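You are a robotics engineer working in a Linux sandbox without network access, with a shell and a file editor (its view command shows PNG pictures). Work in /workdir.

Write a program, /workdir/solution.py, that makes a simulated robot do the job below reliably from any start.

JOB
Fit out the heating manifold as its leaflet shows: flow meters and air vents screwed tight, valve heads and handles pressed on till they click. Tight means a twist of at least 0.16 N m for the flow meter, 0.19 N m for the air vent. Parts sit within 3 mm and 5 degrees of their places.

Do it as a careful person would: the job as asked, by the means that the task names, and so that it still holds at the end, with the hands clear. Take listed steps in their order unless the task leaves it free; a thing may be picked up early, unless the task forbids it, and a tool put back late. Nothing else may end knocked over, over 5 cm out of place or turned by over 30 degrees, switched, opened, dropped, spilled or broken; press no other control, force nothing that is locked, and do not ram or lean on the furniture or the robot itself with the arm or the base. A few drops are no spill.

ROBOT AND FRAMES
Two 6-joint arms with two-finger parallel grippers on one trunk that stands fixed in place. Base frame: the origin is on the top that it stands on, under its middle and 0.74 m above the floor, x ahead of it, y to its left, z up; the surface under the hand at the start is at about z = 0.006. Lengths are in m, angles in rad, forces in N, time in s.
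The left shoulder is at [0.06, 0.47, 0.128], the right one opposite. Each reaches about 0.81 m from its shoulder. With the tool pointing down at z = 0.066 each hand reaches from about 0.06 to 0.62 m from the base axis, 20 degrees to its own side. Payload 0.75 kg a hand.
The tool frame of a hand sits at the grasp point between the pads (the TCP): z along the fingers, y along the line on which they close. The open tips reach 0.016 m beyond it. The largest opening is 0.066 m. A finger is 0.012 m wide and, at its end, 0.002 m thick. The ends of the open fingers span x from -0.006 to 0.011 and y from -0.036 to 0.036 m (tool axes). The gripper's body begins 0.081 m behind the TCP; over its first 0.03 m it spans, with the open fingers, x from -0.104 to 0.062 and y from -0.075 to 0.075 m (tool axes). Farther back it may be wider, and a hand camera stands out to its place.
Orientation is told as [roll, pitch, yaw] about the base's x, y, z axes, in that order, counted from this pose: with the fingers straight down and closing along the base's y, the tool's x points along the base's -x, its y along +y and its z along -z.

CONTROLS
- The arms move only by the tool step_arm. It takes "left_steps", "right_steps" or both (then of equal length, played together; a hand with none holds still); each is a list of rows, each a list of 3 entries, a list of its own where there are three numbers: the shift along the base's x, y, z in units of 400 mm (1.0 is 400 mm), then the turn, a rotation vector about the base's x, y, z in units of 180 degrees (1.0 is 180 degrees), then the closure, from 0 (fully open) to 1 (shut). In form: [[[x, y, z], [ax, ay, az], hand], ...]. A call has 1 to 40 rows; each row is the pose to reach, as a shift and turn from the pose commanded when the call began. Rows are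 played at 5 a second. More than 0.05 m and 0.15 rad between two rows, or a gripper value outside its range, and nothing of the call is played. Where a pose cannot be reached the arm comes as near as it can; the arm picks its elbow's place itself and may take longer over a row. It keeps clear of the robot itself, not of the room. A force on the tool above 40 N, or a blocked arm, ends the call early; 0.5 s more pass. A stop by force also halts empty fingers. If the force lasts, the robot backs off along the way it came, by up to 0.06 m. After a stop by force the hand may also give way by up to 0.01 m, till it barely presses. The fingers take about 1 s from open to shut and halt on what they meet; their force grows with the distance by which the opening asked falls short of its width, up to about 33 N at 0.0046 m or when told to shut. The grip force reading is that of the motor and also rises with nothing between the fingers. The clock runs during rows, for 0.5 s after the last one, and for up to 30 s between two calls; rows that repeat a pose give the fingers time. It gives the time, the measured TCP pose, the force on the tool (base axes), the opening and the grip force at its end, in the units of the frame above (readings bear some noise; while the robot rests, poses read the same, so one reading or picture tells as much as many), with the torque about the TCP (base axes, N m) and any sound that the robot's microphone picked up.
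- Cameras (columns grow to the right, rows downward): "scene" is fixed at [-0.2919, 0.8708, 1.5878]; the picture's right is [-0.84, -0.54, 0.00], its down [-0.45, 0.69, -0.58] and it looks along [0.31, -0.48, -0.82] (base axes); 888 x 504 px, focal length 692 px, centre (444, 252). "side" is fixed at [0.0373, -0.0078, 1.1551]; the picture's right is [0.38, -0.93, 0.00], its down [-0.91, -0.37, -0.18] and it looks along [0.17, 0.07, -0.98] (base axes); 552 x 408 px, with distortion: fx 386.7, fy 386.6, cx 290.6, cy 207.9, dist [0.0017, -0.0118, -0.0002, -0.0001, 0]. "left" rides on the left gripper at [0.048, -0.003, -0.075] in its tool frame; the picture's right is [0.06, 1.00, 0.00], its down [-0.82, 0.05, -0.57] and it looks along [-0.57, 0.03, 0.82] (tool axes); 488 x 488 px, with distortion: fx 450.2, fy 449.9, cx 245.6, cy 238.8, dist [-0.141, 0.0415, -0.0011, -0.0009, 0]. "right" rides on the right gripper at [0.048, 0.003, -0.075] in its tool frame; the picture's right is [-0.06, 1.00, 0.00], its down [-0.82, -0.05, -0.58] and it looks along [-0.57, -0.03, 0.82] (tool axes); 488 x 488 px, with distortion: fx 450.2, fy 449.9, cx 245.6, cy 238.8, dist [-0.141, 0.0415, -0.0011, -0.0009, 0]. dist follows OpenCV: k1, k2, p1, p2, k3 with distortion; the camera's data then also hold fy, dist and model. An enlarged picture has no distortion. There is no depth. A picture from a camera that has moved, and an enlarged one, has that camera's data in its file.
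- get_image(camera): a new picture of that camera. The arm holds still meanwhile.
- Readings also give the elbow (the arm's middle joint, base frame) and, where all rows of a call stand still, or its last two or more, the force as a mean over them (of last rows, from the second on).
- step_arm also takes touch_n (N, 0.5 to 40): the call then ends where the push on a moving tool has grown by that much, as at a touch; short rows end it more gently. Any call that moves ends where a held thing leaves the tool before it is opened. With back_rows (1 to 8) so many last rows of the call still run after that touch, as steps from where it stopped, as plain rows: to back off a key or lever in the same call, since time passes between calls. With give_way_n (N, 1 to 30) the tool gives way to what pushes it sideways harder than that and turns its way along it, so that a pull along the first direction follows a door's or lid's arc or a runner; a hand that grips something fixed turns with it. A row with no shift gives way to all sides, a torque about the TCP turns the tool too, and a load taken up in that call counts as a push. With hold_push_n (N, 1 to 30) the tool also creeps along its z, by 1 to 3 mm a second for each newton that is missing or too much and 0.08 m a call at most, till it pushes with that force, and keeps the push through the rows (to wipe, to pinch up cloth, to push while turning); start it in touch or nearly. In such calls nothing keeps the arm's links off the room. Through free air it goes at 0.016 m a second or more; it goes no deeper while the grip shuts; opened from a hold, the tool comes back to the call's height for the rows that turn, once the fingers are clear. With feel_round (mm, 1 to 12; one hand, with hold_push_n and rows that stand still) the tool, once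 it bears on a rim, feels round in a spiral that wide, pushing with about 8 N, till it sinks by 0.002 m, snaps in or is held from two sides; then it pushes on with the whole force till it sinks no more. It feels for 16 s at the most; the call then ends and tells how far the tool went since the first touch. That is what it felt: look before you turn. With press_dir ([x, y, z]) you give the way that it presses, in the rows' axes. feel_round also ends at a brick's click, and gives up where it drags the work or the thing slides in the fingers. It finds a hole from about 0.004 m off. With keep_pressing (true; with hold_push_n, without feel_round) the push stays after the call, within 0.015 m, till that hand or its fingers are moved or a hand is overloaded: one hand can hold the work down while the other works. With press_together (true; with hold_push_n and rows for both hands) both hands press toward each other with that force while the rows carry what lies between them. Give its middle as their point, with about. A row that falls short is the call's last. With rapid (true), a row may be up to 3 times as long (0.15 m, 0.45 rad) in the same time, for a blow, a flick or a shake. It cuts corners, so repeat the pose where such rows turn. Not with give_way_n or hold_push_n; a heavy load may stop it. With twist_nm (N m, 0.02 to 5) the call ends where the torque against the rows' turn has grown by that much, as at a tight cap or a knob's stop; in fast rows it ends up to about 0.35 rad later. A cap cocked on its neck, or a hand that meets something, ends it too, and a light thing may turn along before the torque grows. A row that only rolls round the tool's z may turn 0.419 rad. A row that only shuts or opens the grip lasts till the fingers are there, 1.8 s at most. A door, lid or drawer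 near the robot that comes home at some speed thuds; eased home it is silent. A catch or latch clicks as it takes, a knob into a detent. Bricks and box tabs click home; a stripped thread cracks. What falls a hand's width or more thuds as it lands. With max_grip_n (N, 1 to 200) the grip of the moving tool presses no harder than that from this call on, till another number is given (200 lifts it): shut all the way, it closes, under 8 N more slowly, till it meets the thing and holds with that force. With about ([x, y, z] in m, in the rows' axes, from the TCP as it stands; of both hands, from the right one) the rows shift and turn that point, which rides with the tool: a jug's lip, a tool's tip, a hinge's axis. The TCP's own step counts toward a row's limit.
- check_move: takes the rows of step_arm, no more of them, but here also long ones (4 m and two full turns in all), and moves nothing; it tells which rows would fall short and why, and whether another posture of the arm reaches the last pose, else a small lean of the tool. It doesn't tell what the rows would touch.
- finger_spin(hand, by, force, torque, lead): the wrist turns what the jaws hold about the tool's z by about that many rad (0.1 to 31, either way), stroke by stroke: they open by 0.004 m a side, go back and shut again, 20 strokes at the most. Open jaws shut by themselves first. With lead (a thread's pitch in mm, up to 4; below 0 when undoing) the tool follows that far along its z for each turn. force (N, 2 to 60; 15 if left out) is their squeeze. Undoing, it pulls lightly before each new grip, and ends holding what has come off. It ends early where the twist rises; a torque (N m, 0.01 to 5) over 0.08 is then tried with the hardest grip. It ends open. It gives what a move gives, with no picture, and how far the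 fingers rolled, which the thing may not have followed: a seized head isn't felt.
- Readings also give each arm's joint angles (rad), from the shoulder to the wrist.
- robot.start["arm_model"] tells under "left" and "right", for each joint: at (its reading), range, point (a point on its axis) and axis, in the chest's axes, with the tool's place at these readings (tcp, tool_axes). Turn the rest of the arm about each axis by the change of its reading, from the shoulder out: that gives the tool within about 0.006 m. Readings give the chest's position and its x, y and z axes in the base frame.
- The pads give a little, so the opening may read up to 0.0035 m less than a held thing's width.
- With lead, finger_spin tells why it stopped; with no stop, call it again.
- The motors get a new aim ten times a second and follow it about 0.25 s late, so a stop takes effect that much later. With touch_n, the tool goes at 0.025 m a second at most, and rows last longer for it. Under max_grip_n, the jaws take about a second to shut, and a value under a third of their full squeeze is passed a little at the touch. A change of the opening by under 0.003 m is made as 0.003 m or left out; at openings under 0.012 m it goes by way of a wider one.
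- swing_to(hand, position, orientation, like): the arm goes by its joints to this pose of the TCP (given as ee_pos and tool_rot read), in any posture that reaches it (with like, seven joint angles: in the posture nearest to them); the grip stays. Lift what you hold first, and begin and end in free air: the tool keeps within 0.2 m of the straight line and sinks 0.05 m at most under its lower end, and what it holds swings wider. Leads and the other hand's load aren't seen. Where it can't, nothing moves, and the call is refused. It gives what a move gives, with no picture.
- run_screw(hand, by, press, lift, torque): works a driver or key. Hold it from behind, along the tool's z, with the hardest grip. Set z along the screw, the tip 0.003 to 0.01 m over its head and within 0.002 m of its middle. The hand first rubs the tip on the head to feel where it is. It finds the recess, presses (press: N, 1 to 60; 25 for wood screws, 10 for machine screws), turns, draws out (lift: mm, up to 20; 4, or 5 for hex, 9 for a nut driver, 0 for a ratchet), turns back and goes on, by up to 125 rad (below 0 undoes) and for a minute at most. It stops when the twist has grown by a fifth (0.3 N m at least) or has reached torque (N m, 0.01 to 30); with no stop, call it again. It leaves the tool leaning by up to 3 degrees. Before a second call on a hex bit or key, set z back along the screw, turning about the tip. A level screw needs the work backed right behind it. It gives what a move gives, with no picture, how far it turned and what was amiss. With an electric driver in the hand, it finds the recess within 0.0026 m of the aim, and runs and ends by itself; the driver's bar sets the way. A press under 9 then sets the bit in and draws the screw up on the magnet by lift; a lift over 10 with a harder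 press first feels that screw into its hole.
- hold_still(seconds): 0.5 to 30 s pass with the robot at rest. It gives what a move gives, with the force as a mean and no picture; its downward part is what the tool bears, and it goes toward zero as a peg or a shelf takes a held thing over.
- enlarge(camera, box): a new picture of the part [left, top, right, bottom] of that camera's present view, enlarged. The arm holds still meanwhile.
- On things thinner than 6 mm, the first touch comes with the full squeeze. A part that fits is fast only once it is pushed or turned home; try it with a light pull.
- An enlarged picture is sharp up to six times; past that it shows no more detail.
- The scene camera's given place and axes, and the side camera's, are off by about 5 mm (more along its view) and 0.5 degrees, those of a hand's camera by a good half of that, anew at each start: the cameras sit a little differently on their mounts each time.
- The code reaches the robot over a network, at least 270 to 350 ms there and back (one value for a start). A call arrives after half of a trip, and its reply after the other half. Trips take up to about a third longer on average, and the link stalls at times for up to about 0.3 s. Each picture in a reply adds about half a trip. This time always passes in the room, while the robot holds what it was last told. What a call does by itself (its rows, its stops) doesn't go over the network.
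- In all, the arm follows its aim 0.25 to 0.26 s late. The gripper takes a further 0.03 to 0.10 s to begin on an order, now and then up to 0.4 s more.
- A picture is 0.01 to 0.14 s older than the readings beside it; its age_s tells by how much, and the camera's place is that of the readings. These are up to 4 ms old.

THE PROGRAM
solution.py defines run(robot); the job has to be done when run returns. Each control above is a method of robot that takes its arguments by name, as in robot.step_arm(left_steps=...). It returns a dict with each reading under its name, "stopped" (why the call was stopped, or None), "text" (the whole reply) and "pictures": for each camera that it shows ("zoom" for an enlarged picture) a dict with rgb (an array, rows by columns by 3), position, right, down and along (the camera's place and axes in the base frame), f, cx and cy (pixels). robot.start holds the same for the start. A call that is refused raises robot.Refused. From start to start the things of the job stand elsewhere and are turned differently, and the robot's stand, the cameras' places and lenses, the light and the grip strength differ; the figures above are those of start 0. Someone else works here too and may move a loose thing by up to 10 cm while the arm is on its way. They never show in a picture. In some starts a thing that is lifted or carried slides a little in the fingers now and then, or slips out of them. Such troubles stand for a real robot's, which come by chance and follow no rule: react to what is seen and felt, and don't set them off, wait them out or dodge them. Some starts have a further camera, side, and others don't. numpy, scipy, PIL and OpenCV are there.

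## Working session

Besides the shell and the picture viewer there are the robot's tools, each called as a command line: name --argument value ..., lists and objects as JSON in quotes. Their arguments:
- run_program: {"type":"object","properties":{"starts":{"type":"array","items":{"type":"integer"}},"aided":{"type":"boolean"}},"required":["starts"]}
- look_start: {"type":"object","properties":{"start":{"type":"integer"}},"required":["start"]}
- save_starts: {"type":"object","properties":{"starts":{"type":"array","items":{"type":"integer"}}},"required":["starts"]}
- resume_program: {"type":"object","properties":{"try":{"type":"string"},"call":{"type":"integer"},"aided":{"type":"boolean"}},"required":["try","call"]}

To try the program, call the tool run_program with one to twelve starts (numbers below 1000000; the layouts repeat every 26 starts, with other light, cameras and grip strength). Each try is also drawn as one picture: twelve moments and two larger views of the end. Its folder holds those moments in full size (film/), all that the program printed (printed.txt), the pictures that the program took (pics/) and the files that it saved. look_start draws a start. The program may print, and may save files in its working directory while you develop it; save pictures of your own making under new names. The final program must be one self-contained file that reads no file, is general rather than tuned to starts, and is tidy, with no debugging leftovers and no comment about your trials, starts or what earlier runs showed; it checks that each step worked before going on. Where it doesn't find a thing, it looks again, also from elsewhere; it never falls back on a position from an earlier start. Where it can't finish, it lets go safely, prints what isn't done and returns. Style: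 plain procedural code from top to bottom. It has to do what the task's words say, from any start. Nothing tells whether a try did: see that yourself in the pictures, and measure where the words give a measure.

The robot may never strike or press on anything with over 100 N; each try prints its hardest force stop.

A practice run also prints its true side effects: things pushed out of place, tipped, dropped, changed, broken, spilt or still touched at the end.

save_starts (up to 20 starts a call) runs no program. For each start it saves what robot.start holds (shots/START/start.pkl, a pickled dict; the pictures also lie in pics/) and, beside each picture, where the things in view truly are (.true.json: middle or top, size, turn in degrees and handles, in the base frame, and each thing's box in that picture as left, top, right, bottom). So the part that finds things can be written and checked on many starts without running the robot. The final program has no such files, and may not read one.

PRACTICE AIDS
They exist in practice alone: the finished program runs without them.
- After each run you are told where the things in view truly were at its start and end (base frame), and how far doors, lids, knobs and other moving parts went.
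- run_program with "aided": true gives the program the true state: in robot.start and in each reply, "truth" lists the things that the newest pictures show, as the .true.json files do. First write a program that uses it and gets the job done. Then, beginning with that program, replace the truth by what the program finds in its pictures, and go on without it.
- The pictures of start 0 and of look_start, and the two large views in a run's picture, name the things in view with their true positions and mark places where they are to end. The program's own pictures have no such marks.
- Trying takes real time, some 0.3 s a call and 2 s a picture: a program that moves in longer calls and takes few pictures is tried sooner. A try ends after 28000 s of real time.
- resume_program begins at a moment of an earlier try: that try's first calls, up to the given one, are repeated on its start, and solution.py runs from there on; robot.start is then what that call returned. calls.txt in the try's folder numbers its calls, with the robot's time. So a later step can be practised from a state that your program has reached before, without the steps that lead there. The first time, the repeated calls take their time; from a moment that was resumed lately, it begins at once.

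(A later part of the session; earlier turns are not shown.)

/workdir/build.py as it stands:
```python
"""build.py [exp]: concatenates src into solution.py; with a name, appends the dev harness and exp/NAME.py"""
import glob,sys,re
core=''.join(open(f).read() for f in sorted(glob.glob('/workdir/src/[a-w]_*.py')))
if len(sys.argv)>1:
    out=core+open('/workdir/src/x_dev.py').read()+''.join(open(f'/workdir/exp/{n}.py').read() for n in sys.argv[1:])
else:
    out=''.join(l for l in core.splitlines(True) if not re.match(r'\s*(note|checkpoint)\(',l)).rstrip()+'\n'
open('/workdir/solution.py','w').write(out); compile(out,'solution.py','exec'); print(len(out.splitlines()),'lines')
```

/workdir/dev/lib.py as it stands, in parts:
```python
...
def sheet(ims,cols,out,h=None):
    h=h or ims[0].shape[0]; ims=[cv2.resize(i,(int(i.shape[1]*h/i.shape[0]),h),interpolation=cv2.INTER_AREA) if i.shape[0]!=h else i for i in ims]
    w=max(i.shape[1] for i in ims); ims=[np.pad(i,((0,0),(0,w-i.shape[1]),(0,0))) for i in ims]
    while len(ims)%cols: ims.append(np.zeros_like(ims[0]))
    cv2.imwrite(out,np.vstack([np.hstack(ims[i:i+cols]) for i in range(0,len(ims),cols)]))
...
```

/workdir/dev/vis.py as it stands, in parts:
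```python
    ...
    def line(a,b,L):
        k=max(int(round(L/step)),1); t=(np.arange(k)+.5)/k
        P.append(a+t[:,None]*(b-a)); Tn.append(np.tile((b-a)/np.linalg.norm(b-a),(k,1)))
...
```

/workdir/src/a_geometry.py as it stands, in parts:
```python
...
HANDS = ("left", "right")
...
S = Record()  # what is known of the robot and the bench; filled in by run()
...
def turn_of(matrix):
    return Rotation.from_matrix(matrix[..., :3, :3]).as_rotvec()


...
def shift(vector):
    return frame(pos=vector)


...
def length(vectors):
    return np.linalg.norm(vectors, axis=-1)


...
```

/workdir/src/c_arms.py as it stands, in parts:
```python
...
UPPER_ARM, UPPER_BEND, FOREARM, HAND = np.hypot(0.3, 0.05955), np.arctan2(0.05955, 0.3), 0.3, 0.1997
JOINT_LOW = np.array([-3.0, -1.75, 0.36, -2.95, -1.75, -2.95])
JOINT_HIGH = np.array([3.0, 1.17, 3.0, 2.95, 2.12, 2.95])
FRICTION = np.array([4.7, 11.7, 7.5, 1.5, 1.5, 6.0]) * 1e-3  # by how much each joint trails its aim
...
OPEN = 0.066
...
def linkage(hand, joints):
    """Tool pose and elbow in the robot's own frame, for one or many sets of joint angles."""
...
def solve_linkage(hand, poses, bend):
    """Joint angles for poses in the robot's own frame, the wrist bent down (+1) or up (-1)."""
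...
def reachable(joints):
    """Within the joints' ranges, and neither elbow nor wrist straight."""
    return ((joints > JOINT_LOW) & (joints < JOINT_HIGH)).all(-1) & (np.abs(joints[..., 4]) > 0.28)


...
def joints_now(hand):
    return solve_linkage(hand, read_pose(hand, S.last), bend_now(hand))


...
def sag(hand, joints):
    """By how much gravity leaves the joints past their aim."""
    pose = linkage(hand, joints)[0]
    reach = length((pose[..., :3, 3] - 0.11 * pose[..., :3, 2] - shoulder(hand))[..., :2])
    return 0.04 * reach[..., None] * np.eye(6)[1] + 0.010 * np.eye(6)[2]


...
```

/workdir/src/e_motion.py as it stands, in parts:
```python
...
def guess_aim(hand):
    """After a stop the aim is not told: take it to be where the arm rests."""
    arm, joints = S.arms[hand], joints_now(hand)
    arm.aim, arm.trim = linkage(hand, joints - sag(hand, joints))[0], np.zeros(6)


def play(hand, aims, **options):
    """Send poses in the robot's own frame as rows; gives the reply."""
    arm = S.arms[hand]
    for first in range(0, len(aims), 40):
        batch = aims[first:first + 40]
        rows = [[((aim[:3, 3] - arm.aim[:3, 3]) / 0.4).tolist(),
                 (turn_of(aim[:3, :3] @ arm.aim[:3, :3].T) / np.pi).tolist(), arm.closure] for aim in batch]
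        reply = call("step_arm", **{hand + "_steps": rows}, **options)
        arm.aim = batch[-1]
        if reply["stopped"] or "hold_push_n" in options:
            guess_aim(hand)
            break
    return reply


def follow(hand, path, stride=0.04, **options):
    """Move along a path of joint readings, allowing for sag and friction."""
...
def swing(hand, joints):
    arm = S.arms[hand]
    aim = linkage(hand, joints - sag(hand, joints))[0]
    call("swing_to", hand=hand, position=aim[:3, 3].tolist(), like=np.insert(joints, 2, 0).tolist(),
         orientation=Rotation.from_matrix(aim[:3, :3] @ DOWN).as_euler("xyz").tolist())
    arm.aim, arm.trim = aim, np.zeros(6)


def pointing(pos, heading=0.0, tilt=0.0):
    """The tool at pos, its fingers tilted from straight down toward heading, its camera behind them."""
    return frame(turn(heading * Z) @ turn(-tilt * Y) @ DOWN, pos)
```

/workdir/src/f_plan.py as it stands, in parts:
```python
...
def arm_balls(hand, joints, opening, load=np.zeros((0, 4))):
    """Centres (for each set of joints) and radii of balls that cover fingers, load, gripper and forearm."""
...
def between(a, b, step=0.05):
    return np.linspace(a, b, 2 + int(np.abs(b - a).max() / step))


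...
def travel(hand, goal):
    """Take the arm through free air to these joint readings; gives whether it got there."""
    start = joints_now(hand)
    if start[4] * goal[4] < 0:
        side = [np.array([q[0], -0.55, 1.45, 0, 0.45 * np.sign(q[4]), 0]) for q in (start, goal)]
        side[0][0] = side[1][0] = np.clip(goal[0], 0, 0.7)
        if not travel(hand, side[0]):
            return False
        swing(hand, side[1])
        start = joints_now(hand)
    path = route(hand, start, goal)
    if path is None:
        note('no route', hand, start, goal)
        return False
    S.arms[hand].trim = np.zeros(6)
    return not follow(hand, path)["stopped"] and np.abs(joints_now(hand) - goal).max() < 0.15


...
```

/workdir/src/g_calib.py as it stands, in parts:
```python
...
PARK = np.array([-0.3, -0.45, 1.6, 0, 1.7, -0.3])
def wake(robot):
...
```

```bash
cd /workdir && grep -v get_image runs/013_start1/log.txt | cut -c1-250; grep -E "sight|gauge" runs/013_start3/log.txt | cut -c1-200
```

```text
[1]   > swing_to {'hand': 'left'} p=[304.3 544.4 357.2] F=[2.4, 0.4, 3.6] T=[0.01, 0.06, 0.08] w=0.066 ff=0.0   
[2]   > swing_to {'hand': 'right'} p=[ 304.3 -544.3  357.3] F=[3.7, -0.2, 2.1] T=[0.01, 0.07, -0.09] w=0.066 ff=0.1   
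[4]   > step_arm {'left_steps': 11} p=[-52.2  65.1 256.2] F=[-3.1, 5.2, -3.7] T=[-0.01, -0.03, -0.05] w=0.066 ff=0.1   
[5] sight left 0.84 1098 [  9.  -11.6  -0.2] [ 0.58 -2.37 -5.01]
[5] gauge 0.05 [0.7 9.  0.4] [-0.02  0.01  0.64 -0.01 -0.09  0.    2.68  0.92  4.74] [ 0.2  0.1 -0.2] [ 0.03  0.01 -0.03]
[6]   > step_arm {'left_steps': 4} p=[-68.7 155.5 161.3] F=[2.6, -3.6, 1.3] T=[0.01, 0.0, 0.0] w=0.066 ff=0.0   
[7] sight left 0.77 822 [ 1.9 -0.4  1.7] [-0.03 -0.04  0.04]
[7] gauge 0.16 [ 0.6  4.7 -0.1] [-0.11  0.07  0.85 -0.01 -0.38  0.62  2.53  0.71  4.5 ] [ 1.9  0.8 -1.3] [ 0.07 -0.03 -0.03]
[8]   > step_arm {'left_steps': 7} p=[-168.6   83.   242.7] F=[-0.5, 4.9, -2.8] T=[-0.07, 0.03, -0.08] w=0.066 ff=0.2  {'left hand out of reach, approached as far as the arm can': "row 7 (row 7: the arm would meet the robot's body; short by 0.025 m a
[9]   > step_arm {'left_steps': 11} p=[ 14.6  96.  179.7] F=[-4.4, 3.0, -0.9] T=[0.06, 0.0, -0.03] w=0.066 ff=0.2   
[10]   > step_arm {'left_steps': 7} p=[ 17.    1.9 320.2] F=[-5.8, 7.3, -6.4] T=[-0.05, -0.07, -0.02] w=0.066 ff=0.2   
[11]   > step_arm {'left_steps': 12} p=[ -66.6 -156.3  143.4] F=[-3.2, 10.0, -2.8] T=[-0.04, 0.01, 0.08] w=0.066 ff=0.0   
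[12]   > step_arm {'left_steps': 14} p=[ 36.6 278.  242.6] F=[5.3, -1.8, 2.9] T=[0.07, 0.05, 0.04] w=0.066 ff=0.0   
[13] sight left 0.81 1389 [2.6 3.2 0. ] [ 0.03 -0.47  0.08]
[13] gauge 0.22 [ 0.8  5.  -0. ] [-0.17  0.13  0.46 -0.   -0.52  0.76  2.38  0.87  4.88] [ 0.5  2.3 -0.9] [ 0.16 -0.19 -0.04]
[14]   > step_arm {'left_steps': 8} p=[ 99.3 159.9 293.8] F=[-6.8, 4.5, -6.0] T=[-0.04, -0.04, 0.03] w=0.066 ff=0.1   
[15]   > step_arm {'left_steps': 9} p=[ 15.1 -80.  173.8] F=[-3.8, 9.4, -2.6] T=[0.03, 0.05, -0.04] w=0.066 ff=0.1   
[16] sight left 0.73 382 [-1.8  0.  -0.8] [-0.53  0.07 -0.02]
[16] gauge 0.3 [-0.7  3.3  1. ] [-0.15  0.01  0.74 -0.01 -0.39  0.74  2.39  0.85  4.6 ] [ 1.1  3.3 -0.3] [ 0.28 -0.18 -0.05]
[17]   > step_arm {'left_steps': 8} p=[ 18.2 106.5 312.3] F=[3.9, -6.1, 4.1] T=[-0.05, -0.03, -0.06] w=0.066 ff=0.1   
[18]   > step_arm {'left_steps': 5} p=[ 19.2 106.2 170.9] F=[3.0, -4.2, 1.1] T=[0.02, -0.06, -0.08] w=0.066 ff=0.1   
[19] sight left 0.77 527 [ 0.4 -0.4  0.3] [-0.01 -0.13 -0.03]
[19] gauge 0.3 [-0.8  3.3  1.4] [-0.14  0.03  0.76 -0.01 -0.42  0.81  2.4   0.78  4.59] [ 0.9  3.3 -0.2] [ 0.28 -0.17 -0.05]
[20]   > step_arm {'left_steps': 10} p=[ 71.3 -47.3 203.9] F=[-3.3, 2.9, -0.7] T=[0.02, -0.07, -0.06] w=0.066 ff=0.1   
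[21]   > step_arm {'left_steps': 12} p=[ 71.7 -48.1 205.2] F=[-2.6, 2.7, -1.2] T=[0.0, -0.06, 0.07] w=0.066 ff=0.1  {'left hand out of reach, approached as far as the arm can': 'row 1 (row 1: the arm is stretched; short by 0.018 m and 0.122 rad)'} 
[22]   > step_arm {'left_steps': 22} p=[ 75.  -47.7 204.8] F=[-0.4, -0.6, 0.6] T=[0.12, 0.05, 0.07] w=0.066 ff=0.0  {'left hand out of reach, approached as far as the arm can': 'row 1 (row 1: the arm is stretched; short by 0.012 m and 0.105 rad)'} 
[23]   > step_arm {'left_steps': 30} p=[ 75.6 -48.3 202.4] F=[0.4, -0.8, -0.2] T=[0.02, -0.01, 0.07] w=0.066 ff=0.1  {'left hand out of reach, approached as far as the arm can': 'row 1 (row 1: the arm is stretched; short by 0.019 m and 0.122 rad)'} 
[24]   > step_arm {'left_steps': 40} p=[ 82.7 -55.6 194.1] F=[0.0, -1.2, -2.1] T=[0.1, 0.02, 0.06] w=0.066 ff=0.1  {'left hand out of reach, approached as far as the arm can': 'row 2 (row 2: the arm is stretched; short by 0.012 m and 0.122 rad)'} 
[25]   > step_arm {'left_steps': 2} p=[ 78.9 -55.2 187. ] F=[8.7, -9.0, 2.6] T=[-0.01, 0.05, -0.08] w=0.066 ff=0.1   
[26]   > step_arm {'left_steps': 39} p=[ 84.4 -59.3 190.1] F=[-3.4, 2.0, -1.2] T=[0.11, -0.03, 0.09] w=0.066 ff=0.1  {'left hand out of reach, approached as far as the arm can': 'row 3 (row 3: the arm is stretched; short by 0.005 m and 0.105 rad)'} 
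[26] checkpoint left
[27]   > step_arm {'right_steps': 13} p=[ -32.5 -229.5  186.5] F=[-2.7, -4.9, -2.6] T=[-0.09, 0.02, 0.1] w=0.066 ff=0.0   
[28] sight right 0.74 700 [ 18.  -19.2 -18.5] [-3.4  -0.75 -0.47]
[28] gauge 0.02 [-8.7 -3.3  0.8] [ 0.03 -0.01  0.14  0.   -0.48 -0.31  2.54 -1.43 -0.46] [ 0.2  0.1 -0.4] [-0.02 -0.02 -0.  ]
[29]   > step_arm {'right_steps': 5} p=[ -49.9 -359.7  269.9] F=[3.2, 2.5, 2.4] T=[-0.08, 0.06, -0.02] w=0.066 ff=0.0   
[30] sight right 0.74 1708 [ 1.2  2.6 -0.1] [0.08 0.04 0.02]
[30] gauge 0.15 [-10.2  -4.8   0.2] [ 0.06  0.02 -0.16 -0.   -0.22 -0.48  2.36 -1.51 -0.75] [-0.4  2.6 -1.9] [-0.13 -0.05 -0.02]
[31]   > step_arm {'right_steps': 12} p=[ -13.2 -194.2  195.4] F=[-2.7, -5.6, -3.0] T=[0.08, 0.0, -0.03] w=0.066 ff=0.1   
[32] sight right 0.74 400 [ 1.7 -2.2 -1.7] [-0.45 -0.33  0.03]
[32] gauge 0.33 [-9.7 -5.2 -1.6] [ 0.07  0.17  0.1   0.   -0.35 -0.6   2.31 -1.29 -0.46] [-0.5  2.  -2.8] [-0.02 -0.11 -0.02]
[33]   > step_arm {'right_steps': 7} p=[  77.7 -299.1  224.8] F=[-5.8, -3.5, -2.3] T=[0.02, -0.03, -0.09] w=0.066 ff=0.1   
[34] sight right 0.75 1024 [-0.2  0.8  0.1] [-0.34  0.33  0.19]
[34] gauge 0.42 [-14.4  -3.4  -1.7] [ 0.17  0.27 -0.42 -0.   -0.16 -0.89  2.19 -1.24 -0.97] [-0.6  1.8 -2.4] [ 0.03 -0.11 -0.02]
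[35]   > step_arm {'right_steps': 7} p=[  20.3 -175.   194.4] F=[-6.2, -9.2, -4.5] T=[0.06, -0.02, -0.07] w=0.066 ff=0.1  {'right hand out of reach, approached as far as the arm can': 'row 5 (row 5: the arm would meet the other arm; short by 0.004 m 
[36]   > step_arm {'right_steps': 22} p=[-111.2  -75.2  171.3] F=[-1.5, -6.6, -1.1] T=[-0.04, 0.05, 0.09] w=0.066 ff=0.1   
[37]   > step_arm {'right_steps': 6} p=[-141.3 -153.7  199.1] F=[1.8, 5.1, 1.1] T=[0.05, -0.02, 0.08] w=0.066 ff=0.1  {'right hand out of reach, approached as far as the arm can': "row 3 (row 3: the arm would meet the robot's body; short by 0.011 m a
[38]   > step_arm {'right_steps': 12} p=[  46.1 -155.2  136.9] F=[-4.0, -5.3, -1.0] T=[0.02, -0.08, 0.06] w=0.066 ff=0.1   
[39]   > step_arm {'right_steps': 10} p=[  56.9 -150.4  131.9] F=[-3.1, -3.8, -1.8] T=[0.07, -0.03, -0.01] w=0.066 ff=0.1 STOPPED stopped in row 3 (right hand): the force on the tool passed its limit at 46 N (the readings are from after the stop); th
[40]   > step_arm {'right_steps': 11} p=[ -86.8 -216.7  158.4] F=[2.5, 5.2, -0.2] T=[0.08, 0.05, -0.08] w=0.066 ff=0.0  {'stops so far': '1, the hardest at 46 N'} 
[41] sight right 0.74 446 [ 0.2 -0.2 -1.6] [-0.26 -0.38  0.07]
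[41] gauge 0.5 [-13.3  -4.8  -1.8] [ 0.2   0.33 -0.22 -0.   -0.26 -0.95  2.19 -1.21 -0.75] [-1.3  1.8 -1.9] [-0.02  0.02 -0.02]
[42]   > step_arm {'right_steps': 5} p=[-126.9 -324.9  265. ] F=[2.2, 3.6, 2.2] T=[-0.01, -0.01, -0.08] w=0.066 ff=0.0  {'stops so far': '1, the hardest at 46 N'} 
[43] sight right 0.74 1280 [ 0.2 -0.1 -0.4] [ 0.02 -0.25 -0.03]
[43] gauge 0.48 [-13.7  -4.9  -1.1] [ 0.2   0.38 -0.25 -0.   -0.24 -0.97  2.17 -1.24 -0.79] [-1.4  1.7 -1.6] [-0.03  0.02 -0.02]
[44]   > step_arm {'right_steps': 7} p=[-131.8  -80.3  221.9] F=[-2.3, -5.9, -3.6] T=[0.05, 0.02, 0.07] w=0.066 ff=0.0  {'stops so far': '1, the hardest at 46 N'} 
[45] sight right 0.77 1080 [-0.4 -0.6 -0.6] [ 0.11 -0.02 -0.04]
[45] gauge 0.48 [-14.4  -4.2  -0.3] [ 0.27  0.44 -0.35 -0.   -0.25 -0.82  2.13 -1.37 -0.92] [-1.5  1.7 -1.4] [-0.02  0.05 -0.02]
[46]   > step_arm {'right_steps': 6} p=[-114.8 -180.3  304.6] F=[0.1, -0.8, -1.6] T=[0.05, -0.05, 0.03] w=0.066 ff=0.1  {'stops so far': '1, the hardest at 46 N'} 
[47] sight right 0.8 593 [-0.3 -0.1 -1. ] [-0.08 -0.55  0.01]
[47] gauge 0.55 [-13.5  -4.2  -0.3] [ 0.26  0.46 -0.28 -0.   -0.3  -0.7   2.1  -1.42 -0.84] [-1.4  1.8 -1.9] [-0.05  0.01 -0.02]
[48]   > step_arm {'right_steps': 12} p=[ -27.8 -175.8  259.3] F=[-5.1, -8.0, -4.2] T=[-0.05, 0.07, -0.04] w=0.066 ff=0.0  {'stops so far': '1, the hardest at 46 N'} 
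[49] sight right 0.68 1336 [0.2 0.1 0.3] [-0.06 -0.21  0.15]
[49] gauge 0.55 [-13.8  -4.1  -0.2] [ 0.28  0.46 -0.3  -0.   -0.24 -0.75  2.1  -1.4  -0.85] [-1.4  1.7 -1.8] [-0.06  0.   -0.02]
[50]   > step_arm {'right_steps': 14} p=[ -38.5 -639.1  357.4] F=[3.1, -0.6, 4.1] T=[-0.03, 0.04, 0.0] w=0.066 ff=0.0  {'stops so far': '1, the hardest at 46 N'} 
[50] checkpoint right
[50] done 99.8
[5] sight left 0.82 1152 [18.5 14.4 -0.2] [ 3.48 -2.14  0.31]
[5] gauge 0.05 [-2.3 12.1 -0.6] [-0.02  0.02  0.17 -0.   -0.04  0.01  3.74 -1.46 -0.02] [0.2 0.1 0.4] [ 0.03 -0.02 -0.  ]
[7] sight left 0.81 853 [-0.9 -1.9 -0.3] [-0.1   0.34 -0.32]
[7] gauge 0.33 [-5.  12.4  0.1] [ 0.14 -0.12  0.72 -0.01 -0.01  0.22  4.18 -1.79 -0.53] [-0.5  0.2 -0.2] [-0.22 -0.01  0.  ]
[11] sight left 0.88 394 [-2.  -1.1  0.2] [-0.32  0.52 -0.17]
[11] gauge 0.4 [-6.4 11.4 -0.1] [ 0.14 -0.25  1.04 -0.01  0.3  -0.06  4.17 -1.42 -0.81] [-0.1 -0.  -0.1] [-0.13 -0.33  0.01]
[14] sight left 0.81 1401 [-4.9  0.7 -0.2] [ 0.01  0.61 -0.07]
[14] gauge 0.57 [-8.7  8.   0.4] [ 0.1  -0.39  1.46 -0.01  0.32 -0.12  4.4  -1.57 -1.26] [1.6 2.  0.7] [-0.28 -0.02 -0.01]
[16] sight left 0.84 818 [-1.7 -0.7  0.6] [-0.35  0.31 -0.17]
[16] gauge 0.52 [-8.3  7.4  0.2] [ 0.02 -0.71  1.48 -0.01  0.49 -0.09  4.4  -1.57 -1.23] [2.  2.6 0.9] [-0.09  0.06 -0.01]
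[18] sight left 0.67 458 [ 0.7 -1.  -0.4] [-0.35  0.32 -0.17]
[18] gauge 0.52 [-7.3  8.2 -1. ] [-0.02 -0.9   1.35 -0.01  0.53 -0.02  4.43 -1.59 -1.07] [ 1.4  2.3 -0.1] [-0.03  0.13 -0.01]
[21] sight left 0.78 574 [ 0.  -0.4  0.2] [-0.29  0.17  0.06]
[21] gauge 0.5 [-7.2  8.3 -0.7] [-0.02 -0.95  1.33 -0.01  0.55  0.05  4.43 -1.65 -1.05] [ 1.3  2.4 -0.1] [-0.    0.14 -0.01]
[29] sight right 0.78 584 [ 0.6 -7.5  4.4] [ 0.03  2.36 -2.34]
[29] gauge 0.05 [-5.6  3.7 -1.3] [-0.03  0.    0.4   0.    0.3   0.15 -2.02 -1.85 -1.78] [-0.   0.2  0.7] [ 0.02 -0.01 -0.01]
[31] sight right 0.73 902 [ 0.8 -0.7 -1.2] [ 0.1  -0.37 -0.22]
[31] gauge 0.37 [-2.7  3.3 -0.7] [-0.02 -0.01  0.7   0.01 -0.11  0.63 -1.85 -1.78 -1.58] [-1.6 -0.6  1.7] [ 0.01  0.03 -0.01]
[33] sight right 0.94 703 [-0.4  1.2 -0.2] [-0.07 -0.12  0.19]
[33] gauge 0.39 [-4.2  3.9 -1.9] [-0.02  0.01  0.67  0.01 -0.15  0.29 -1.83 -1.37 -1.58] [-2.1 -1.9  2.6] [ 0.04 -0.01  0.  ]
[35] sight right 0.76 418 [ 3.  -1.1 -0.8] [-0.1   0.18 -0.23]
[35] gauge 0.32 [-5.1  5.  -2.6] [-0.05  0.02  0.71  0.01 -0.18 -0.09 -1.88 -1.   -1.61] [-1.8 -3.4  3.9] [-0.01  0.01  0.01]
[37] sight right 0.87 623 [-0.1  0.8  0.2] [-0.04 -0.04 -0.01]
[37] gauge 0.28 [-5.5  4.3 -1.9] [-0.08 -0.04  0.64  0.01 -0.14 -0.25 -1.77 -0.91 -1.68] [-2.2 -3.3  5.1] [0.01 0.01 0.01]
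[39] sight right 0.83 698 [ 0.2  0.5 -0.3] [-0.09 -0.02 -0.08]
[39] gauge 0.3 [-5.7  4.3 -2.5] [-0.09 -0.03  0.62  0.01 -0.14 -0.38 -1.77 -0.81 -1.71] [-2.3 -3.3  5. ] [0.01 0.03 0.01]
[41] sight right 0.83 1603 [-0.2 -0.5 -0.7] [-0.05 -0.04  0.04]
[41] gauge 0.32 [-5.8  4.1 -2. ] [-0.07 -0.05  0.6   0.01 -0.06 -0.39 -1.72 -0.83 -1.72] [-2.2 -3.2  5.3] [ 0.04 -0.01  0.01]
[43] sight right 0.87 1046 [ 0.1  0.3 -0.4] [-0.02 -0.09 -0.04]
[43] gauge 0.33 [-5.8  4.1 -1.9] [-0.05 -0.04  0.58  0.01 -0.02 -0.41 -1.71 -0.81 -1.74] [-2.2 -3.1  5.3] [ 0.05 -0.02  0.01]
[45] sight right 0.83 673 [-0.  -0.  -0.8] [-0.1   0.02 -0.03]
[45] gauge 0.32 [-5.8  4.1 -1.8] [-0.05 -0.03  0.58  0.01 -0.03 -0.4  -1.71 -0.82 -1.74] [-2.2 -3.1  5.3] [ 0.05 -0.02  0.01]
```

```bash
cd /workdir && grep -E "^\[(8|21|35|37|39)\]" runs/013_start1/log.txt | cut -c100-900; grep -E "out of reach" runs/013_start3/log.txt | cut -c1-420; cat > exp/body.py <<'E'
def rows_to(hand, aims):
    a=S.arms[hand].aim
    return [[((m[:3,3]-a[:3,3])/0.4).tolist(),(turn_of(m[:3,:3]@a[:3,:3].T)/np.pi).tolist(),0.0] for m in aims]
def run(robot):
    wake(robot)
    for hand in HANDS: swing(hand, PARK)
    h='left'; out=[]; rng=np.random.default_rng(0)
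    swing(h, solve_linkage(h, pointing((0.28,0.2,0.25),-0.8),1))
    import re
    for k in range(260):
        az=rng.uniform(-0.7,1.5); z=rng.choice([0.02,0.02,0.06,0.12,0.2,0.3]); head=rng.uniform(-3.6,1.2); tilt=rng.choice([0,0,rng.uniform(-0.7,0.9)])
        d=np.array([np.cos(az),np.sin(az),0]); rs=np.arange(0.31,0.0,-0.01)
        P=np.array([pointing(r*d+z*Z,head,tilt) for r in rs]); q=solve_linkage(h,P,1)
        if not reachable(q[:20]).all(): continue
        try: r=robot.check_move(left_steps=rows_to(h,[shift((0.25-z)*Z)@P[0]]+list(P)))
        except robot.Refused as e: print(e); continue
        out.append((P,r['text']))
    for o in out[:4]: print(o[1])
    pickle.dump(out,open('body.pkl','wb'))
E
python3 build.py body
```

```text
08] w=0.066 ff=0.2  {'left hand out of reach, approached as far as the arm can': "row 7 (row 7: the arm would meet the robot's body; short by 0.025 m and 0.14 rad)"} 
 w=0.066 ff=0.1  {'left hand out of reach, approached as far as the arm can': 'row 1 (row 1: the arm is stretched; short by 0.018 m and 0.122 rad)'} 
-0.07] w=0.066 ff=0.1  {'right hand out of reach, approached as far as the arm can': 'row 5 (row 5: the arm would meet the other arm; short by 0.004 m and 0.017 rad)'} 
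8] w=0.066 ff=0.1  {'right hand out of reach, approached as far as the arm can': "row 3 (row 3: the arm would meet the robot's body; short by 0.011 m and 0.017 rad)"} 
 -0.01] w=0.066 ff=0.1 STOPPED stopped in row 3 (right hand): the force on the tool passed its limit at 46 N (the readings are from after the stop); the commanded pose is now the measured one {'stops so far': '1, the hardest at 46 N', 'stopped in row 3 (right hand)': 'the force on the tool passed its limit at 46 N (the readings are from after the stop); the commanded pose is now the measured one'} 
[8]   > step_arm {'left_steps': 7} p=[-180.1   74.4  243.6] F=[-0.6, 3.4, -2.7] T=[-0.04, 0.09, -0.07] w=0.0661 ff=0.1  {'left hand out of reach, approached as far as the arm can': "row 7 (row 7: the arm would meet the robot's body; short by 0.021 m and 0.122 rad)"} 
861 lines
```

run_program --starts '[1]'

```text
start 1: the program ran to its end; ended at 70 s after 198 calls; force stops 0; side effects: none; picture: runs/014_start1/film.png
truly, at the start (base frame, m): flow meter middle [0.177, -0.243, 0.013], turned -125.0 degrees; flow meter middle [0.212, 0.035, 0.013], turned 89.0 degrees; flow meter middle [0.096, 0.04, 0.013], turned -123.0 degrees; flow meter middle [0.314, -0.262, 0.013], turned -125.0 degrees; air vent middle [0.384, -0.089, 0.016], turned -72.0 degrees; air vent middle [0.479, 0.039, 0.017], turned 170.0 degrees; valve head middle [0.156, 0.14, 0.02], turned 83.0 degrees; valve head middle [0.47, 0.206, 0.02], turned -44.0 degrees; valve head middle [0.179, 0.361, 0.02], turned -1.0 degrees; valve head middle [0.338, 0.351, 0.02], turned 167.0 degrees; valve handle middle [0.075, 0.333, 0.008], turned 93.0 degrees; valve handle middle [0.34, 0.421, 0.008], turned 146.0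 degrees; cover screw middle [0.215, -0.355, 0.016], turned -90.0 degrees; manifold leaflet middle [0.614, 0.105, 0.133], turned -90.0 degrees; cover screw middle [0.215, -0.395, 0.016], turned -90.0 degrees; consumer unit cover middle [0.355, -0.43, 0.013], turned -90.0 degrees
truly, at the end (base frame, m): flow meter middle [0.177, -0.243, 0.013], turned -125.0 degrees; flow meter middle [0.212, 0.035, 0.013], turned 89.0 degrees; flow meter middle [0.096, 0.04, 0.013], turned -123.0 degrees; flow meter middle [0.314, -0.262, 0.013], turned -125.0 degrees; air vent middle [0.384, -0.089, 0.016], turned -72.0 degrees; air vent middle [0.479, 0.039, 0.017], turned 170.0 degrees; valve head middle [0.156, 0.14, 0.02], turned 83.0 degrees; valve head middle [0.47, 0.206, 0.02], turned -44.0 degrees; valve head middle [0.179, 0.361, 0.02], turned -1.0 degrees; valve head middle [0.338, 0.351, 0.02], turned 167.0 degrees; valve handle middle [0.075, 0.333, 0.008], turned 93.0 degrees; valve handle middle [0.34, 0.421, 0.008], turned 146.0 degrees; cable grommet middle [0.21, -0.54, 0.023], turned -90.0 degrees; cable grommet middle [0.21, -0.48, 0.023], turned -90.0 degrees; consumer unit cover middle [0.355, -0.43, 0.013], turned -90.0 degrees; manifold leaflet middle [0.614, 0.105, 0.133], turned -90.0 degrees
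left hand would fall short: row 15, 16, 17, 18, 19, 20, 21, 22, 23, 24, 25, 26, 27, 28, 29, 30, 31, 32 (row 15: the arm would meet the robot's body; short by 0.007 m and 0.0 rad; no clear posture reaches the last pose from here)
left hand would fall short: row 1, 2, 3, 4, 5, 6, 7, 8, 9, 10, 11, 12, 13, 14, 15, 16, 17, 18, 19, 20, 21, 22, 23, 24, 25, 26, 27, 28, 29, 30, 31, 32 (row 1: the arm would meet the robot's body; short by 0.017 m and 0.052 rad; no clear posture reaches the last pose from here)
left hand would fall short: row 30, 31, 32 (row 30: the arm would meet the robot's body; short by 0.01 m and 0.0 rad; no clear posture reaches the last pose from here; it does with the tool turned by [-0.087, 0.244, 0.0] rad about the base axes)
left hand would fall short: row 5, 6, 7, 8, 9, 10, 11, 12, 13, 14, 15, 16, 17, 18, 19, 20, 21, 22, 23, 24, 25, 26, 27, 28, 29, 30, 31, 32 (row 5: the arm would meet the robot's body; short by 0.008 m and 0.0 rad; no clear posture reaches the last pose from here)
```

```bash
cd /workdir && cat > tmp/t.py <<'E'
exec(open('/workdir/dev/lib.py').read())
import re
out=pickle.load(open('runs/014_start1/body.pkl','rb')); h='left'
S.arms={h:Record(base=np.eye(4),offsets=np.zeros(6))}
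D=[]
for P,t in out:
    m=re.search(r"\(row (\d+): the arm would meet the robot's body; short by ([\d.]+) m",t)
    if not m or int(m[1])<3: continue
    i=int(m[1])-2; q=solve_linkage(h,P[i-1:i+1],1); c,r=arm_balls(h,q,OPEN); D.append((c,r,P[i],float(m[2])))
print(len(D),len(out))
for z in (0.02,0.06,0.12,0.2,0.3):
    rows=[]
    for c,r,P,s in D:
        if abs(P[2,3]-z)<1e-3:
            d=length(c[1,:,:2])-r; k=d.argmin(); rows.append((round(d[k]*1000),round(c[1,k,2]*1000),k,round(np.degrees(np.arctan2(c[1,k,1],c[1,k,0]))),round(length(P[:2,3])*1000)))
    print(z,sorted(rows)[::2])
pickle.dump(D,open('tmp/body.pkl','wb'))
E
python3 tmp/t.py | sed 's/np.int64//g'
```

```text
145 195
0.02 [(26, 157, (148), -13, 100), (53, 133, (148), 40, 170), (59, 111, (139), 27, 130), (67, 133, (148), -12, 160), (72, 133, (149), 63, 160), (79, 73, (62), 3, 140), (83, 110, (132), 31, 160), (84, 133, (149), 66, 190), (89, 110, (145), 30, 160), (91, 110, (132), 32, 170), (92, 103, (150), 23, 160), (94, 103, (150), 17, 160), (98, 110, (145), 46, 160), (102, 103, (150), 31, 170), (104, 133, (149), 74, 190), (110, 133, (148), 44, 220), (113, 133, (149), 60, 230), (117, 110, (132), 55, 190), (121, 133, (149), 72, 230), (123, 133, (149), 63, 240), (125, 133, (148), 56, 240), (128, 161, (153), 31, 290), (130, 133, (149), 76, 230), (143, 103, (150), 49, 210), (159, 133, (148), 45, 250), (174, 133, (149), 72, 290), (183, 133, (149), 69, 300), (202, 110, (132), 66, 280), (238, 103, (150), 75, 300)]
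0.06 [(44, 173, (149), 4, 160), (53, 173, (149), 33, 170), (72, 157, (150), 51, 100), (81, 150, (139), 22, 160), (112, 141, (150), 31, 180), (146, 150, (132), 63, 220), (153, 143, (150), 52, 220)]
0.12 [(25, 269, (148), 0, 60), (43, 233, (149), 23, 160), (56, 225, (149), 14, 180), (80, 210, (139), 20, 160), (85, 172, (62), 12, 140), (92, 199, (132), 46, 180), (95, 210, (139), 21, 170), (97, 210, (139), -13, 160), (103, 200, (150), 13, 170), (112, 210, (138), 27, 180), (121, 293, (153), 13, 260), (136, 203, (150), 44, 200), (161, 233, (149), 77, 270), (183, 233, (148), 70, 300), (188, 233, (149), 84, 280)]
0.2 [(36, 332, (149), 44, 120), (54, 313, (149), 26, 170), (83, 292, (139), 40, 160), (90, 289, (150), 10, 140), (92, 290, (145), 21, 160), (101, 313, (148), 29, 200), (104, 313, (149), 54, 220), (112, 313, (149), 73, 190), (133, 313, (149), 65, 250), (168, 290, (139), 52, 240), (197, 313, (148), 55, 290)]
0.3 [(42, 446, (149), 69, 90), (73, 413, (149), 64, 170), (80, 390, (139), 24, 160), (85, 390, (139), 16, 160), (92, 389, (132), 34, 170), (94, 389, (132), 39, 170), (100, 413, (148), -3, 170), (109, 383, (150), 22, 170), (115, 413, (148), 33, 210), (193, 383, (150), 66, 260), (209, 413, (149), 87, 280), (222, 390, (139), 67, 300)]
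```

```bash
cd /workdir && cat > tmp/t.py <<'E'
exec(open('/workdir/dev/lib.py').read())
import re
out=pickle.load(open('runs/014_start1/body.pkl','rb')); h='left'
S.arms={h:Record(base=np.eye(4),offsets=np.zeros(6))}
ims=[np.zeros((600,400,3),'u1') for _ in range(3)]
def px(p): return (int((p[0]+0.1)*1000),int((0.45-p[1])*1000))
bad=[]
for P,t in out:
    m=re.search(r"\(row (\d+): the arm would meet the robot's body; short by ([\d.]+) m",t)
    if not m or int(m[1])<3: continue
    i=int(m[1])-2; q=solve_linkage(h,P[:i],1); c,r=arm_balls(h,q,OPEN)
    for cc in c:
        for p,rr in zip(cc,r):
            k=0 if p[2]<0.07 else 1 if p[2]<0.2 else 2
            cv2.circle(ims[k],px(p),max(int(rr*1000),2),(90,160,90),-1)
    bad.append(c[-1])
for im in ims:
    for v in np.arange(-0.1,0.46,0.05):
        cv2.line(im,px((v,-1)),px((v,1)),(80,80,80) if abs(v)>1e-6 else (0,0,255)); cv2.line(im,px((-1,v)),px((1,v)),(80,80,80) if abs(v)>1e-6 else (0,0,255))
sheet(ims,3,'tmp/a.png')
E
python3 tmp/t.py
```

```text
(no output)
```

View /workdir/tmp/a.png

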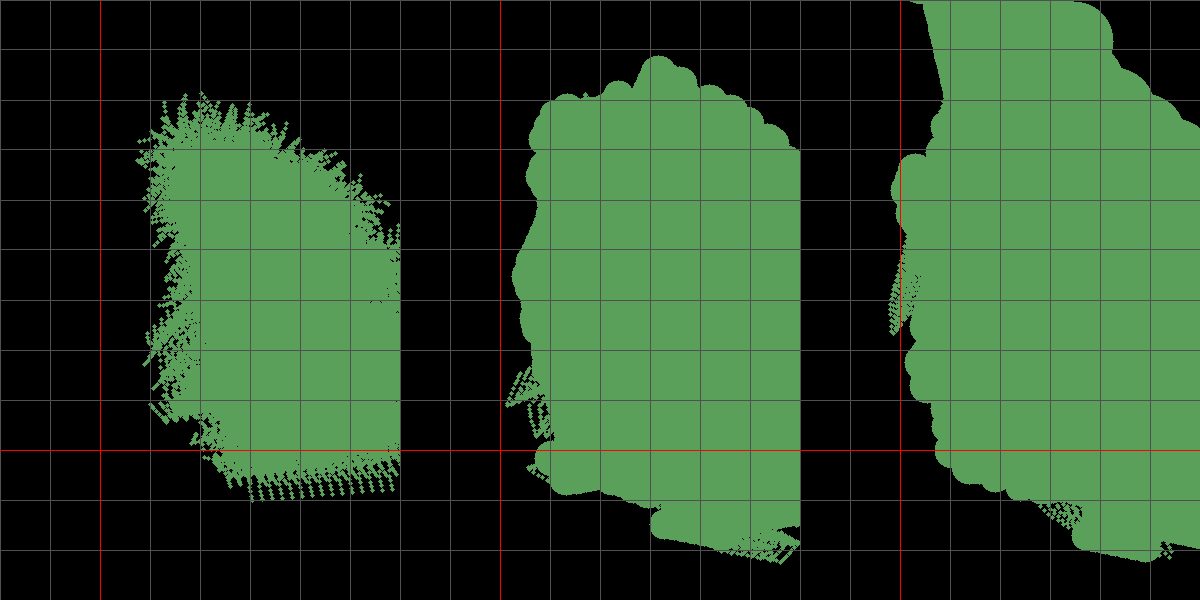

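```bash
cd /workdir && cat > tmp/t.py <<'E'
exec(open('/workdir/dev/lib.py').read())
import re
out=pickle.load(open('runs/014_start1/body.pkl','rb')); h='left'
rows=[]
for P,t in out:
    m=re.search(r"\(row (\d+): the arm would meet the robot's body; short by ([\d.]+) m",t)
    if not m or int(m[1])<3: continue
    i=int(m[1])-2; M=P[i]; W=M[:3,3]-HAND*M[:3,2]
    rows.append(np.r_[M[:3,3]*1000,W*1000,np.degrees(np.arctan2(-M[1,0],-M[0,0])),float(m[2])*1000])
rows=np.array(rows).round().astype(int); rows=rows[np.argsort(rows[:,1])]
for r in rows[::2]: print(*r)
E
python3 tmp/t.py | pr -2 -t -w 120
```

```text
193 -53 200 145 94 327 -72 5				    140 113 20 140 113 220 5 5
60 1 120 141 86 281 -133 10				    111 115 200 137 100 398 -30 13
159 13 20 159 13 220 -41 9				    174 118 200 135 110 396 -169 10
89 14 20 142 77 202 -130 10				    130 125 300 130 125 500 -48 13
159 16 200 159 16 400 -57 7				    136 132 120 136 132 320 -169 3
159 16 120 159 16 320 -33 8				    134 135 20 134 135 220 -48 6
158 22 60 158 22 260 -72 7				    131 137 300 131 137 500 -17 9
135 35 20 164 13 216 -37 4				    128 140 20 128 140 220 61 11
156 35 60 156 35 260 -169 6				    128 140 20 128 140 220 -158 12
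176 38 300 155 47 498 156 5				    131 151 120 131 151 320 -167 6
155 40 60 155 40 260 -153 6				    129 153 200 129 153 400 -97 8
153 45 120 153 45 320 -61 6				    127 154 20 127 154 220 2 9
131 50 200 147 70 398 51 7				    125 156 20 125 156 220 173 11
151 52 20 151 52 220 -4 7				    129 166 20 129 166 220 63 4
150 56 20 150 56 220 -126 7				    106 170 20 128 156 218 -33 9
283 61 20 144 87 160 -11 5				    122 171 300 122 171 500 -17 10
146 66 120 146 66 320 -161 10				    217 177 120 134 146 299 -160 3
145 68 300 145 68 500 11 10				    125 181 60 125 181 260 -61 5
144 70 20 144 70 220 64 11				    121 184 200 121 184 400 29 9
121 70 120 151 65 317 -10 5				    160 192 60 137 134 250 -112 4
144 71 300 144 71 500 -145 11				    201 195 120 138 124 296 48 5
68 73 60 144 101 243 20 4				    117 198 20 117 198 220 -154 10
51 74 300 144 93 476 -169 6				    114 211 20 114 211 220 -103 12
140 77 300 140 77 500 -26 13				    116 222 60 116 222 260 -26 3
139 78 20 139 78 220 172 13				    111 224 120 111 224 320 28 12
148 84 20 148 84 220 27 4				    112 224 200 112 224 400 -125 10
146 87 200 146 87 400 30 5				    112 235 120 112 235 320 -164 6
146 88 20 146 88 220 41 5				    108 236 20 108 236 220 -9 10
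144 90 20 144 90 220 -43 5				    106 248 120 106 248 320 -138 11
144 90 60 144 90 260 -156 5				    106 259 300 106 259 500 -50 6
143 92 20 143 92 220 -64 6				    104 260 120 104 260 320 -153 10
143 92 300 143 92 500 58 6				    102 261 20 102 261 220 -21 12
25 97 300 119 205 439 -131 6				    102 271 200 102 271 400 -70 8
136 102 20 136 102 220 -138 11				    103 282 20 103 282 220 45 5
118 108 20 139 101 218 -18 9				    101 283 20 101 283 220 -114 6
130 110 300 139 97 499 -53 10				    100 283 120 100 283 320 -102 7
85 111 20 152 45 196 -44 9
```

```bash
cd /workdir && python3 - <<'E'
import re
s=open('src/c_arms.py').read()
s=s.replace("JOINT_HIGH = np.array([3.0, 1.17,","JOINT_HIGH = np.array([1.31, 1.17,").replace("JOINT_LOW = np.array([-3.0,","JOINT_LOW = np.array([-1.0,")
open('src/c_arms.py','w').write(s)
s=open('src/e_motion.py').read()
s=s.replace("""    arm.aim, arm.trim = linkage(hand, joints - sag(hand, joints))[0], np.zeros(6)
""","""    arm.aim, arm.trim, arm.aim_known = linkage(hand, joints - sag(hand, joints))[0], np.zeros(6), False
""")
s=s.replace("""        if reply["stopped"] or "hold_push_n" in options:""","""        if reply["stopped"] or "hold_push_n" in options or "out of reach" in reply["text"]:""")
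s=s.replace("    arm.aim, arm.trim = aim, np.zeros(6)","    arm.aim, arm.trim, arm.aim_known = aim, np.zeros(6), True")
open('src/e_motion.py','w').write(s)
s=open('src/f_plan.py').read()
s=s.replace("""    start = joints_now(hand)
    if start[4] * goal[4] < 0:""","""    start = joints_now(hand)
    if not S.arms[hand].aim_known:
        swing(hand, start)
    if start[4] * goal[4] < 0:""")
open('src/f_plan.py','w').write(s)
E
cat > exp/body.py <<'E'
def rows_to(hand, aims):
    a=S.arms[hand].aim
    return [[((m[:3,3]-a[:3,3])/0.4).tolist(),(turn_of(m[:3,:3]@a[:3,:3].T)/np.pi).tolist(),0.0] for m in aims]
def run(robot):
    wake(robot)
    for hand in HANDS: swing(hand, PARK)
    import re
    def probe(h,q0,j,vals):
        swing(h,np.array(q0)); Q=np.tile(q0,(len(vals),1)); Q[:,j]=vals
        t=robot.check_move(**{h+'_steps':rows_to(h,linkage(h,Q)[0])})['text']
        m=re.search(r"\(row (\d+): ([^)]*)",t); print(h,q0,j,(round(vals[int(m[1])-1],3),m[2][:70]) if m else 'all ok')
    for h in HANDS:
        probe(h,[0.8,0.3,0.9,0,1.6,0],2,np.linspace(0.8,0.2,31))
        probe(h,[0.8,0.0,1.3,0,1.6,0],0,np.linspace(1.2,1.5,31))
        probe(h,[0.8,-0.6,1.9,0,1.6,0],0,np.linspace(1.0,1.6,31))
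        probe(h,[0.8,0.5,0.6,0,1.6,0],0,np.linspace(1.0,1.6,31))
        probe(h,[0.0,-0.6,1.9,0,1.6,0],0,np.linspace(0,-1.5,31))
        probe(h,[0.5,0.0,1.3,0,1.6,0],4,np.linspace(1.6,2.2,31))
        probe(h,[0.5,-0.6,1.9,0,1.2,0],2,np.linspace(1.9,3.1,31))
        probe(h,[0.5,-0.6,1.9,0,1.2,0],1,np.linspace(-0.6,-1.8,31))
        probe(h,[0.5,-0.3,1.6,0,1.2,0],3,np.linspace(0,3.1,32))
        probe(h,[0.5,-0.3,1.6,0,1.2,0],5,np.linspace(0,3.1,32))
        probe(h,[0.5,-0.3,1.6,0,0.5,0],4,np.linspace(0.5,-1.8,32))
        swing(h,PARK)
    h='left'; a=np.array([0.5,-0.55,1.45,0,0.45,0]); swing(h,a); print(joints_now(h)); b=a*[1,1,1,1,-1,1]; follow(h,between(a,b)); print(joints_now(h),S.last['left_joint angles']); follow(h,between(b,a)); print(joints_now(h))
    a=np.array([0.5,-0.55,1.45,0.5,0.6,0.3]); swing(h,a); b=np.array([0.8,-0.3,1.45,-0.7,-0.6,1.3]); follow(h,between(a,b)); print(joints_now(h),b); follow(h,between(b,a)); print(joints_now(h),a)
E
python3 build.py body
```

```text
870 lines
```

run_program --starts '[1]'

```text
start 1: the program ran to its end; ended at 68 s after 54 calls; force stops 0; side effects: none; picture: runs/015_start1/film.png
truly, at the start (base frame, m): flow meter middle [0.177, -0.243, 0.013], turned -125.0 degrees; flow meter middle [0.212, 0.035, 0.013], turned 89.0 degrees; flow meter middle [0.096, 0.04, 0.013], turned -123.0 degrees; flow meter middle [0.314, -0.262, 0.013], turned -125.0 degrees; air vent middle [0.384, -0.089, 0.016], turned -72.0 degrees; air vent middle [0.479, 0.039, 0.017], turned 170.0 degrees; valve head middle [0.156, 0.14, 0.02], turned 83.0 degrees; valve head middle [0.47, 0.206, 0.02], turned -44.0 degrees; valve head middle [0.179, 0.361, 0.02], turned -1.0 degrees; valve head middle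 [0.338, 0.351, 0.02], turned 167.0 degrees; valve handle middle [0.075, 0.333, 0.008], turned 93.0 degrees; valve handle middle [0.34, 0.421, 0.008], turned 146.0 degrees; cover screw middle [0.215, -0.355, 0.016], turned -90.0 degrees; manifold leaflet middle [0.614, 0.105, 0.133], turned -90.0 degrees; cover screw middle [0.215, -0.395, 0.016], turned -90.0 degrees; consumer unit cover middle [0.355, -0.43, 0.013], turned -90.0 degrees
truly, at the end (base frame, m): flow meter middle [0.177, -0.243, 0.013], turned -125.0 degrees; flow meter middle [0.212, 0.035, 0.013], turned 89.0 degrees; flow meter middle [0.096, 0.04, 0.013], turned -123.0 degrees; flow meter middle [0.314, -0.262, 0.013], turned -125.0 degrees; air vent middle [0.384, -0.089, 0.016], turned -72.0 degrees; air vent middle [0.479, 0.039, 0.017], turned 170.0 degrees; valve head middle [0.156, 0.14, 0.02], turned 83.0 degrees; valve head middle [0.47, 0.206, 0.02], turned -44.0 degrees; valve head middle [0.179, 0.361, 0.02], turned -1.0 degrees; valve head middle [0.338, 0.351, 0.02], turned 167.0 degrees; valve handle middle [0.075, 0.333, 0.008], turned 93.0 degrees; valve handle middle [0.34, 0.421, 0.008], turned 146.0 degrees; cable grommet middle [0.21, -0.54, 0.023], turned -90.0 degrees; cable grommet middle [0.21, -0.48, 0.023], turned -90.0 degrees; consumer unit cover middle [0.355, -0.43, 0.013], turned -90.0 degrees; consumer unit leaflet middle [0.614, -0.685, 0.133], turned -90.0 degrees
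left [0.8, 0.3, 0.9, 0, 1.6, 0] 2 all ok
left [0.8, 0.0, 1.3, 0, 1.6, 0] 0 (np.float64(1.35), "the arm would meet the robot's body; short by 0.004 m and 0.017 rad; n")
left [0.8, -0.6, 1.9, 0, 1.6, 0] 0 (np.float64(1.36), "the arm would meet the robot's body; short by 0.004 m and 0.017 rad; n")
left [0.8, 0.5, 0.6, 0, 1.6, 0] 0 (np.float64(1.36), "the arm would meet the robot's body; short by 0.011 m and 0.017 rad; n")
left [0.0, -0.6, 1.9, 0, 1.6, 0] 0 (np.float64(-1.2), "the arm would meet the robot's body; short by 0.012 m and 0.052 rad; n")
left [0.5, 0.0, 1.3, 0, 1.6, 0] 4 all ok
left [0.5, -0.6, 1.9, 0, 1.2, 0] 2 (np.float64(2.66), "the arm would meet the robot's body; short by 0.003 m and 0.0 rad; no ")
left [0.5, -0.6, 1.9, 0, 1.2, 0] 1 (np.float64(-1.56), "the arm would meet the robot's body; short by 0.007 m and 0.017 rad; n")
left [0.5, -0.3, 1.6, 0, 1.2, 0] 3 all ok
left [0.5, -0.3, 1.6, 0, 1.2, 0] 5 all ok
left [0.5, -0.3, 1.6, 0, 0.5, 0] 4 all ok
right [0.8, 0.3, 0.9, 0, 1.6, 0] 2 all ok
right [0.8, 0.0, 1.3, 0, 1.6, 0] 0 (np.float64(1.35), "the arm would meet the robot's body; short by 0.004 m and 0.017 rad; n")
right [0.8, -0.6, 1.9, 0, 1.6, 0] 0 (np.float64(1.36), "the arm would meet the robot's body; short by 0.005 m and 0.017 rad; n")
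right [0.8, 0.5, 0.6, 0, 1.6, 0] 0 (np.float64(1.36), "the arm would meet the robot's body; short by 0.011 m and 0.017 rad; n")
right [0.0, -0.6, 1.9, 0, 1.6, 0] 0 (np.float64(-1.2), "the arm would meet the robot's body; short by 0.012 m and 0.052 rad; n")
right [0.5, 0.0, 1.3, 0, 1.6, 0] 4 all ok
right [0.5, -0.6, 1.9, 0, 1.2, 0] 2 (np.float64(2.66), "the arm would meet the robot's body; short by 0.003 m and 0.0 rad; no ")
right [0.5, -0.6, 1.9, 0, 1.2, 0] 1 (np.float64(-1.56), "the arm would meet the robot's body; short by 0.007 m and 0.017 rad; n")
right [0.5, -0.3, 1.6, 0, 1.2, 0] 3 all ok
right [0.5, -0.3, 1.6, 0, 1.2, 0] 5 all ok
right [0.5, -0.3, 1.6, 0, 0.5, 0] 4 all ok
[ 0.5009 -0.5505  1.46   -0.0191  0.4605  0.0147]
[ 0.5084 -0.557   1.4583  0.0125 -0.4373 -0.0147] [0.508, -0.557, 0.0, 1.457, 0.012, -0.435, -0.016]
[ 0.5042 -0.5584  1.4562 -0.0078  0.4483  0.0082]
[ 0.7963 -0.2982  1.4512 -0.6971 -0.5918  1.3014] [ 0.8  -0.3   1.45 -0.7  -0.6   1.3 ]
[ 0.5052 -0.5604  1.4536  0.4884  0.5885  0.3027] [ 0.5  -0.55  1.45  0.5   0.6   0.3 ]
```

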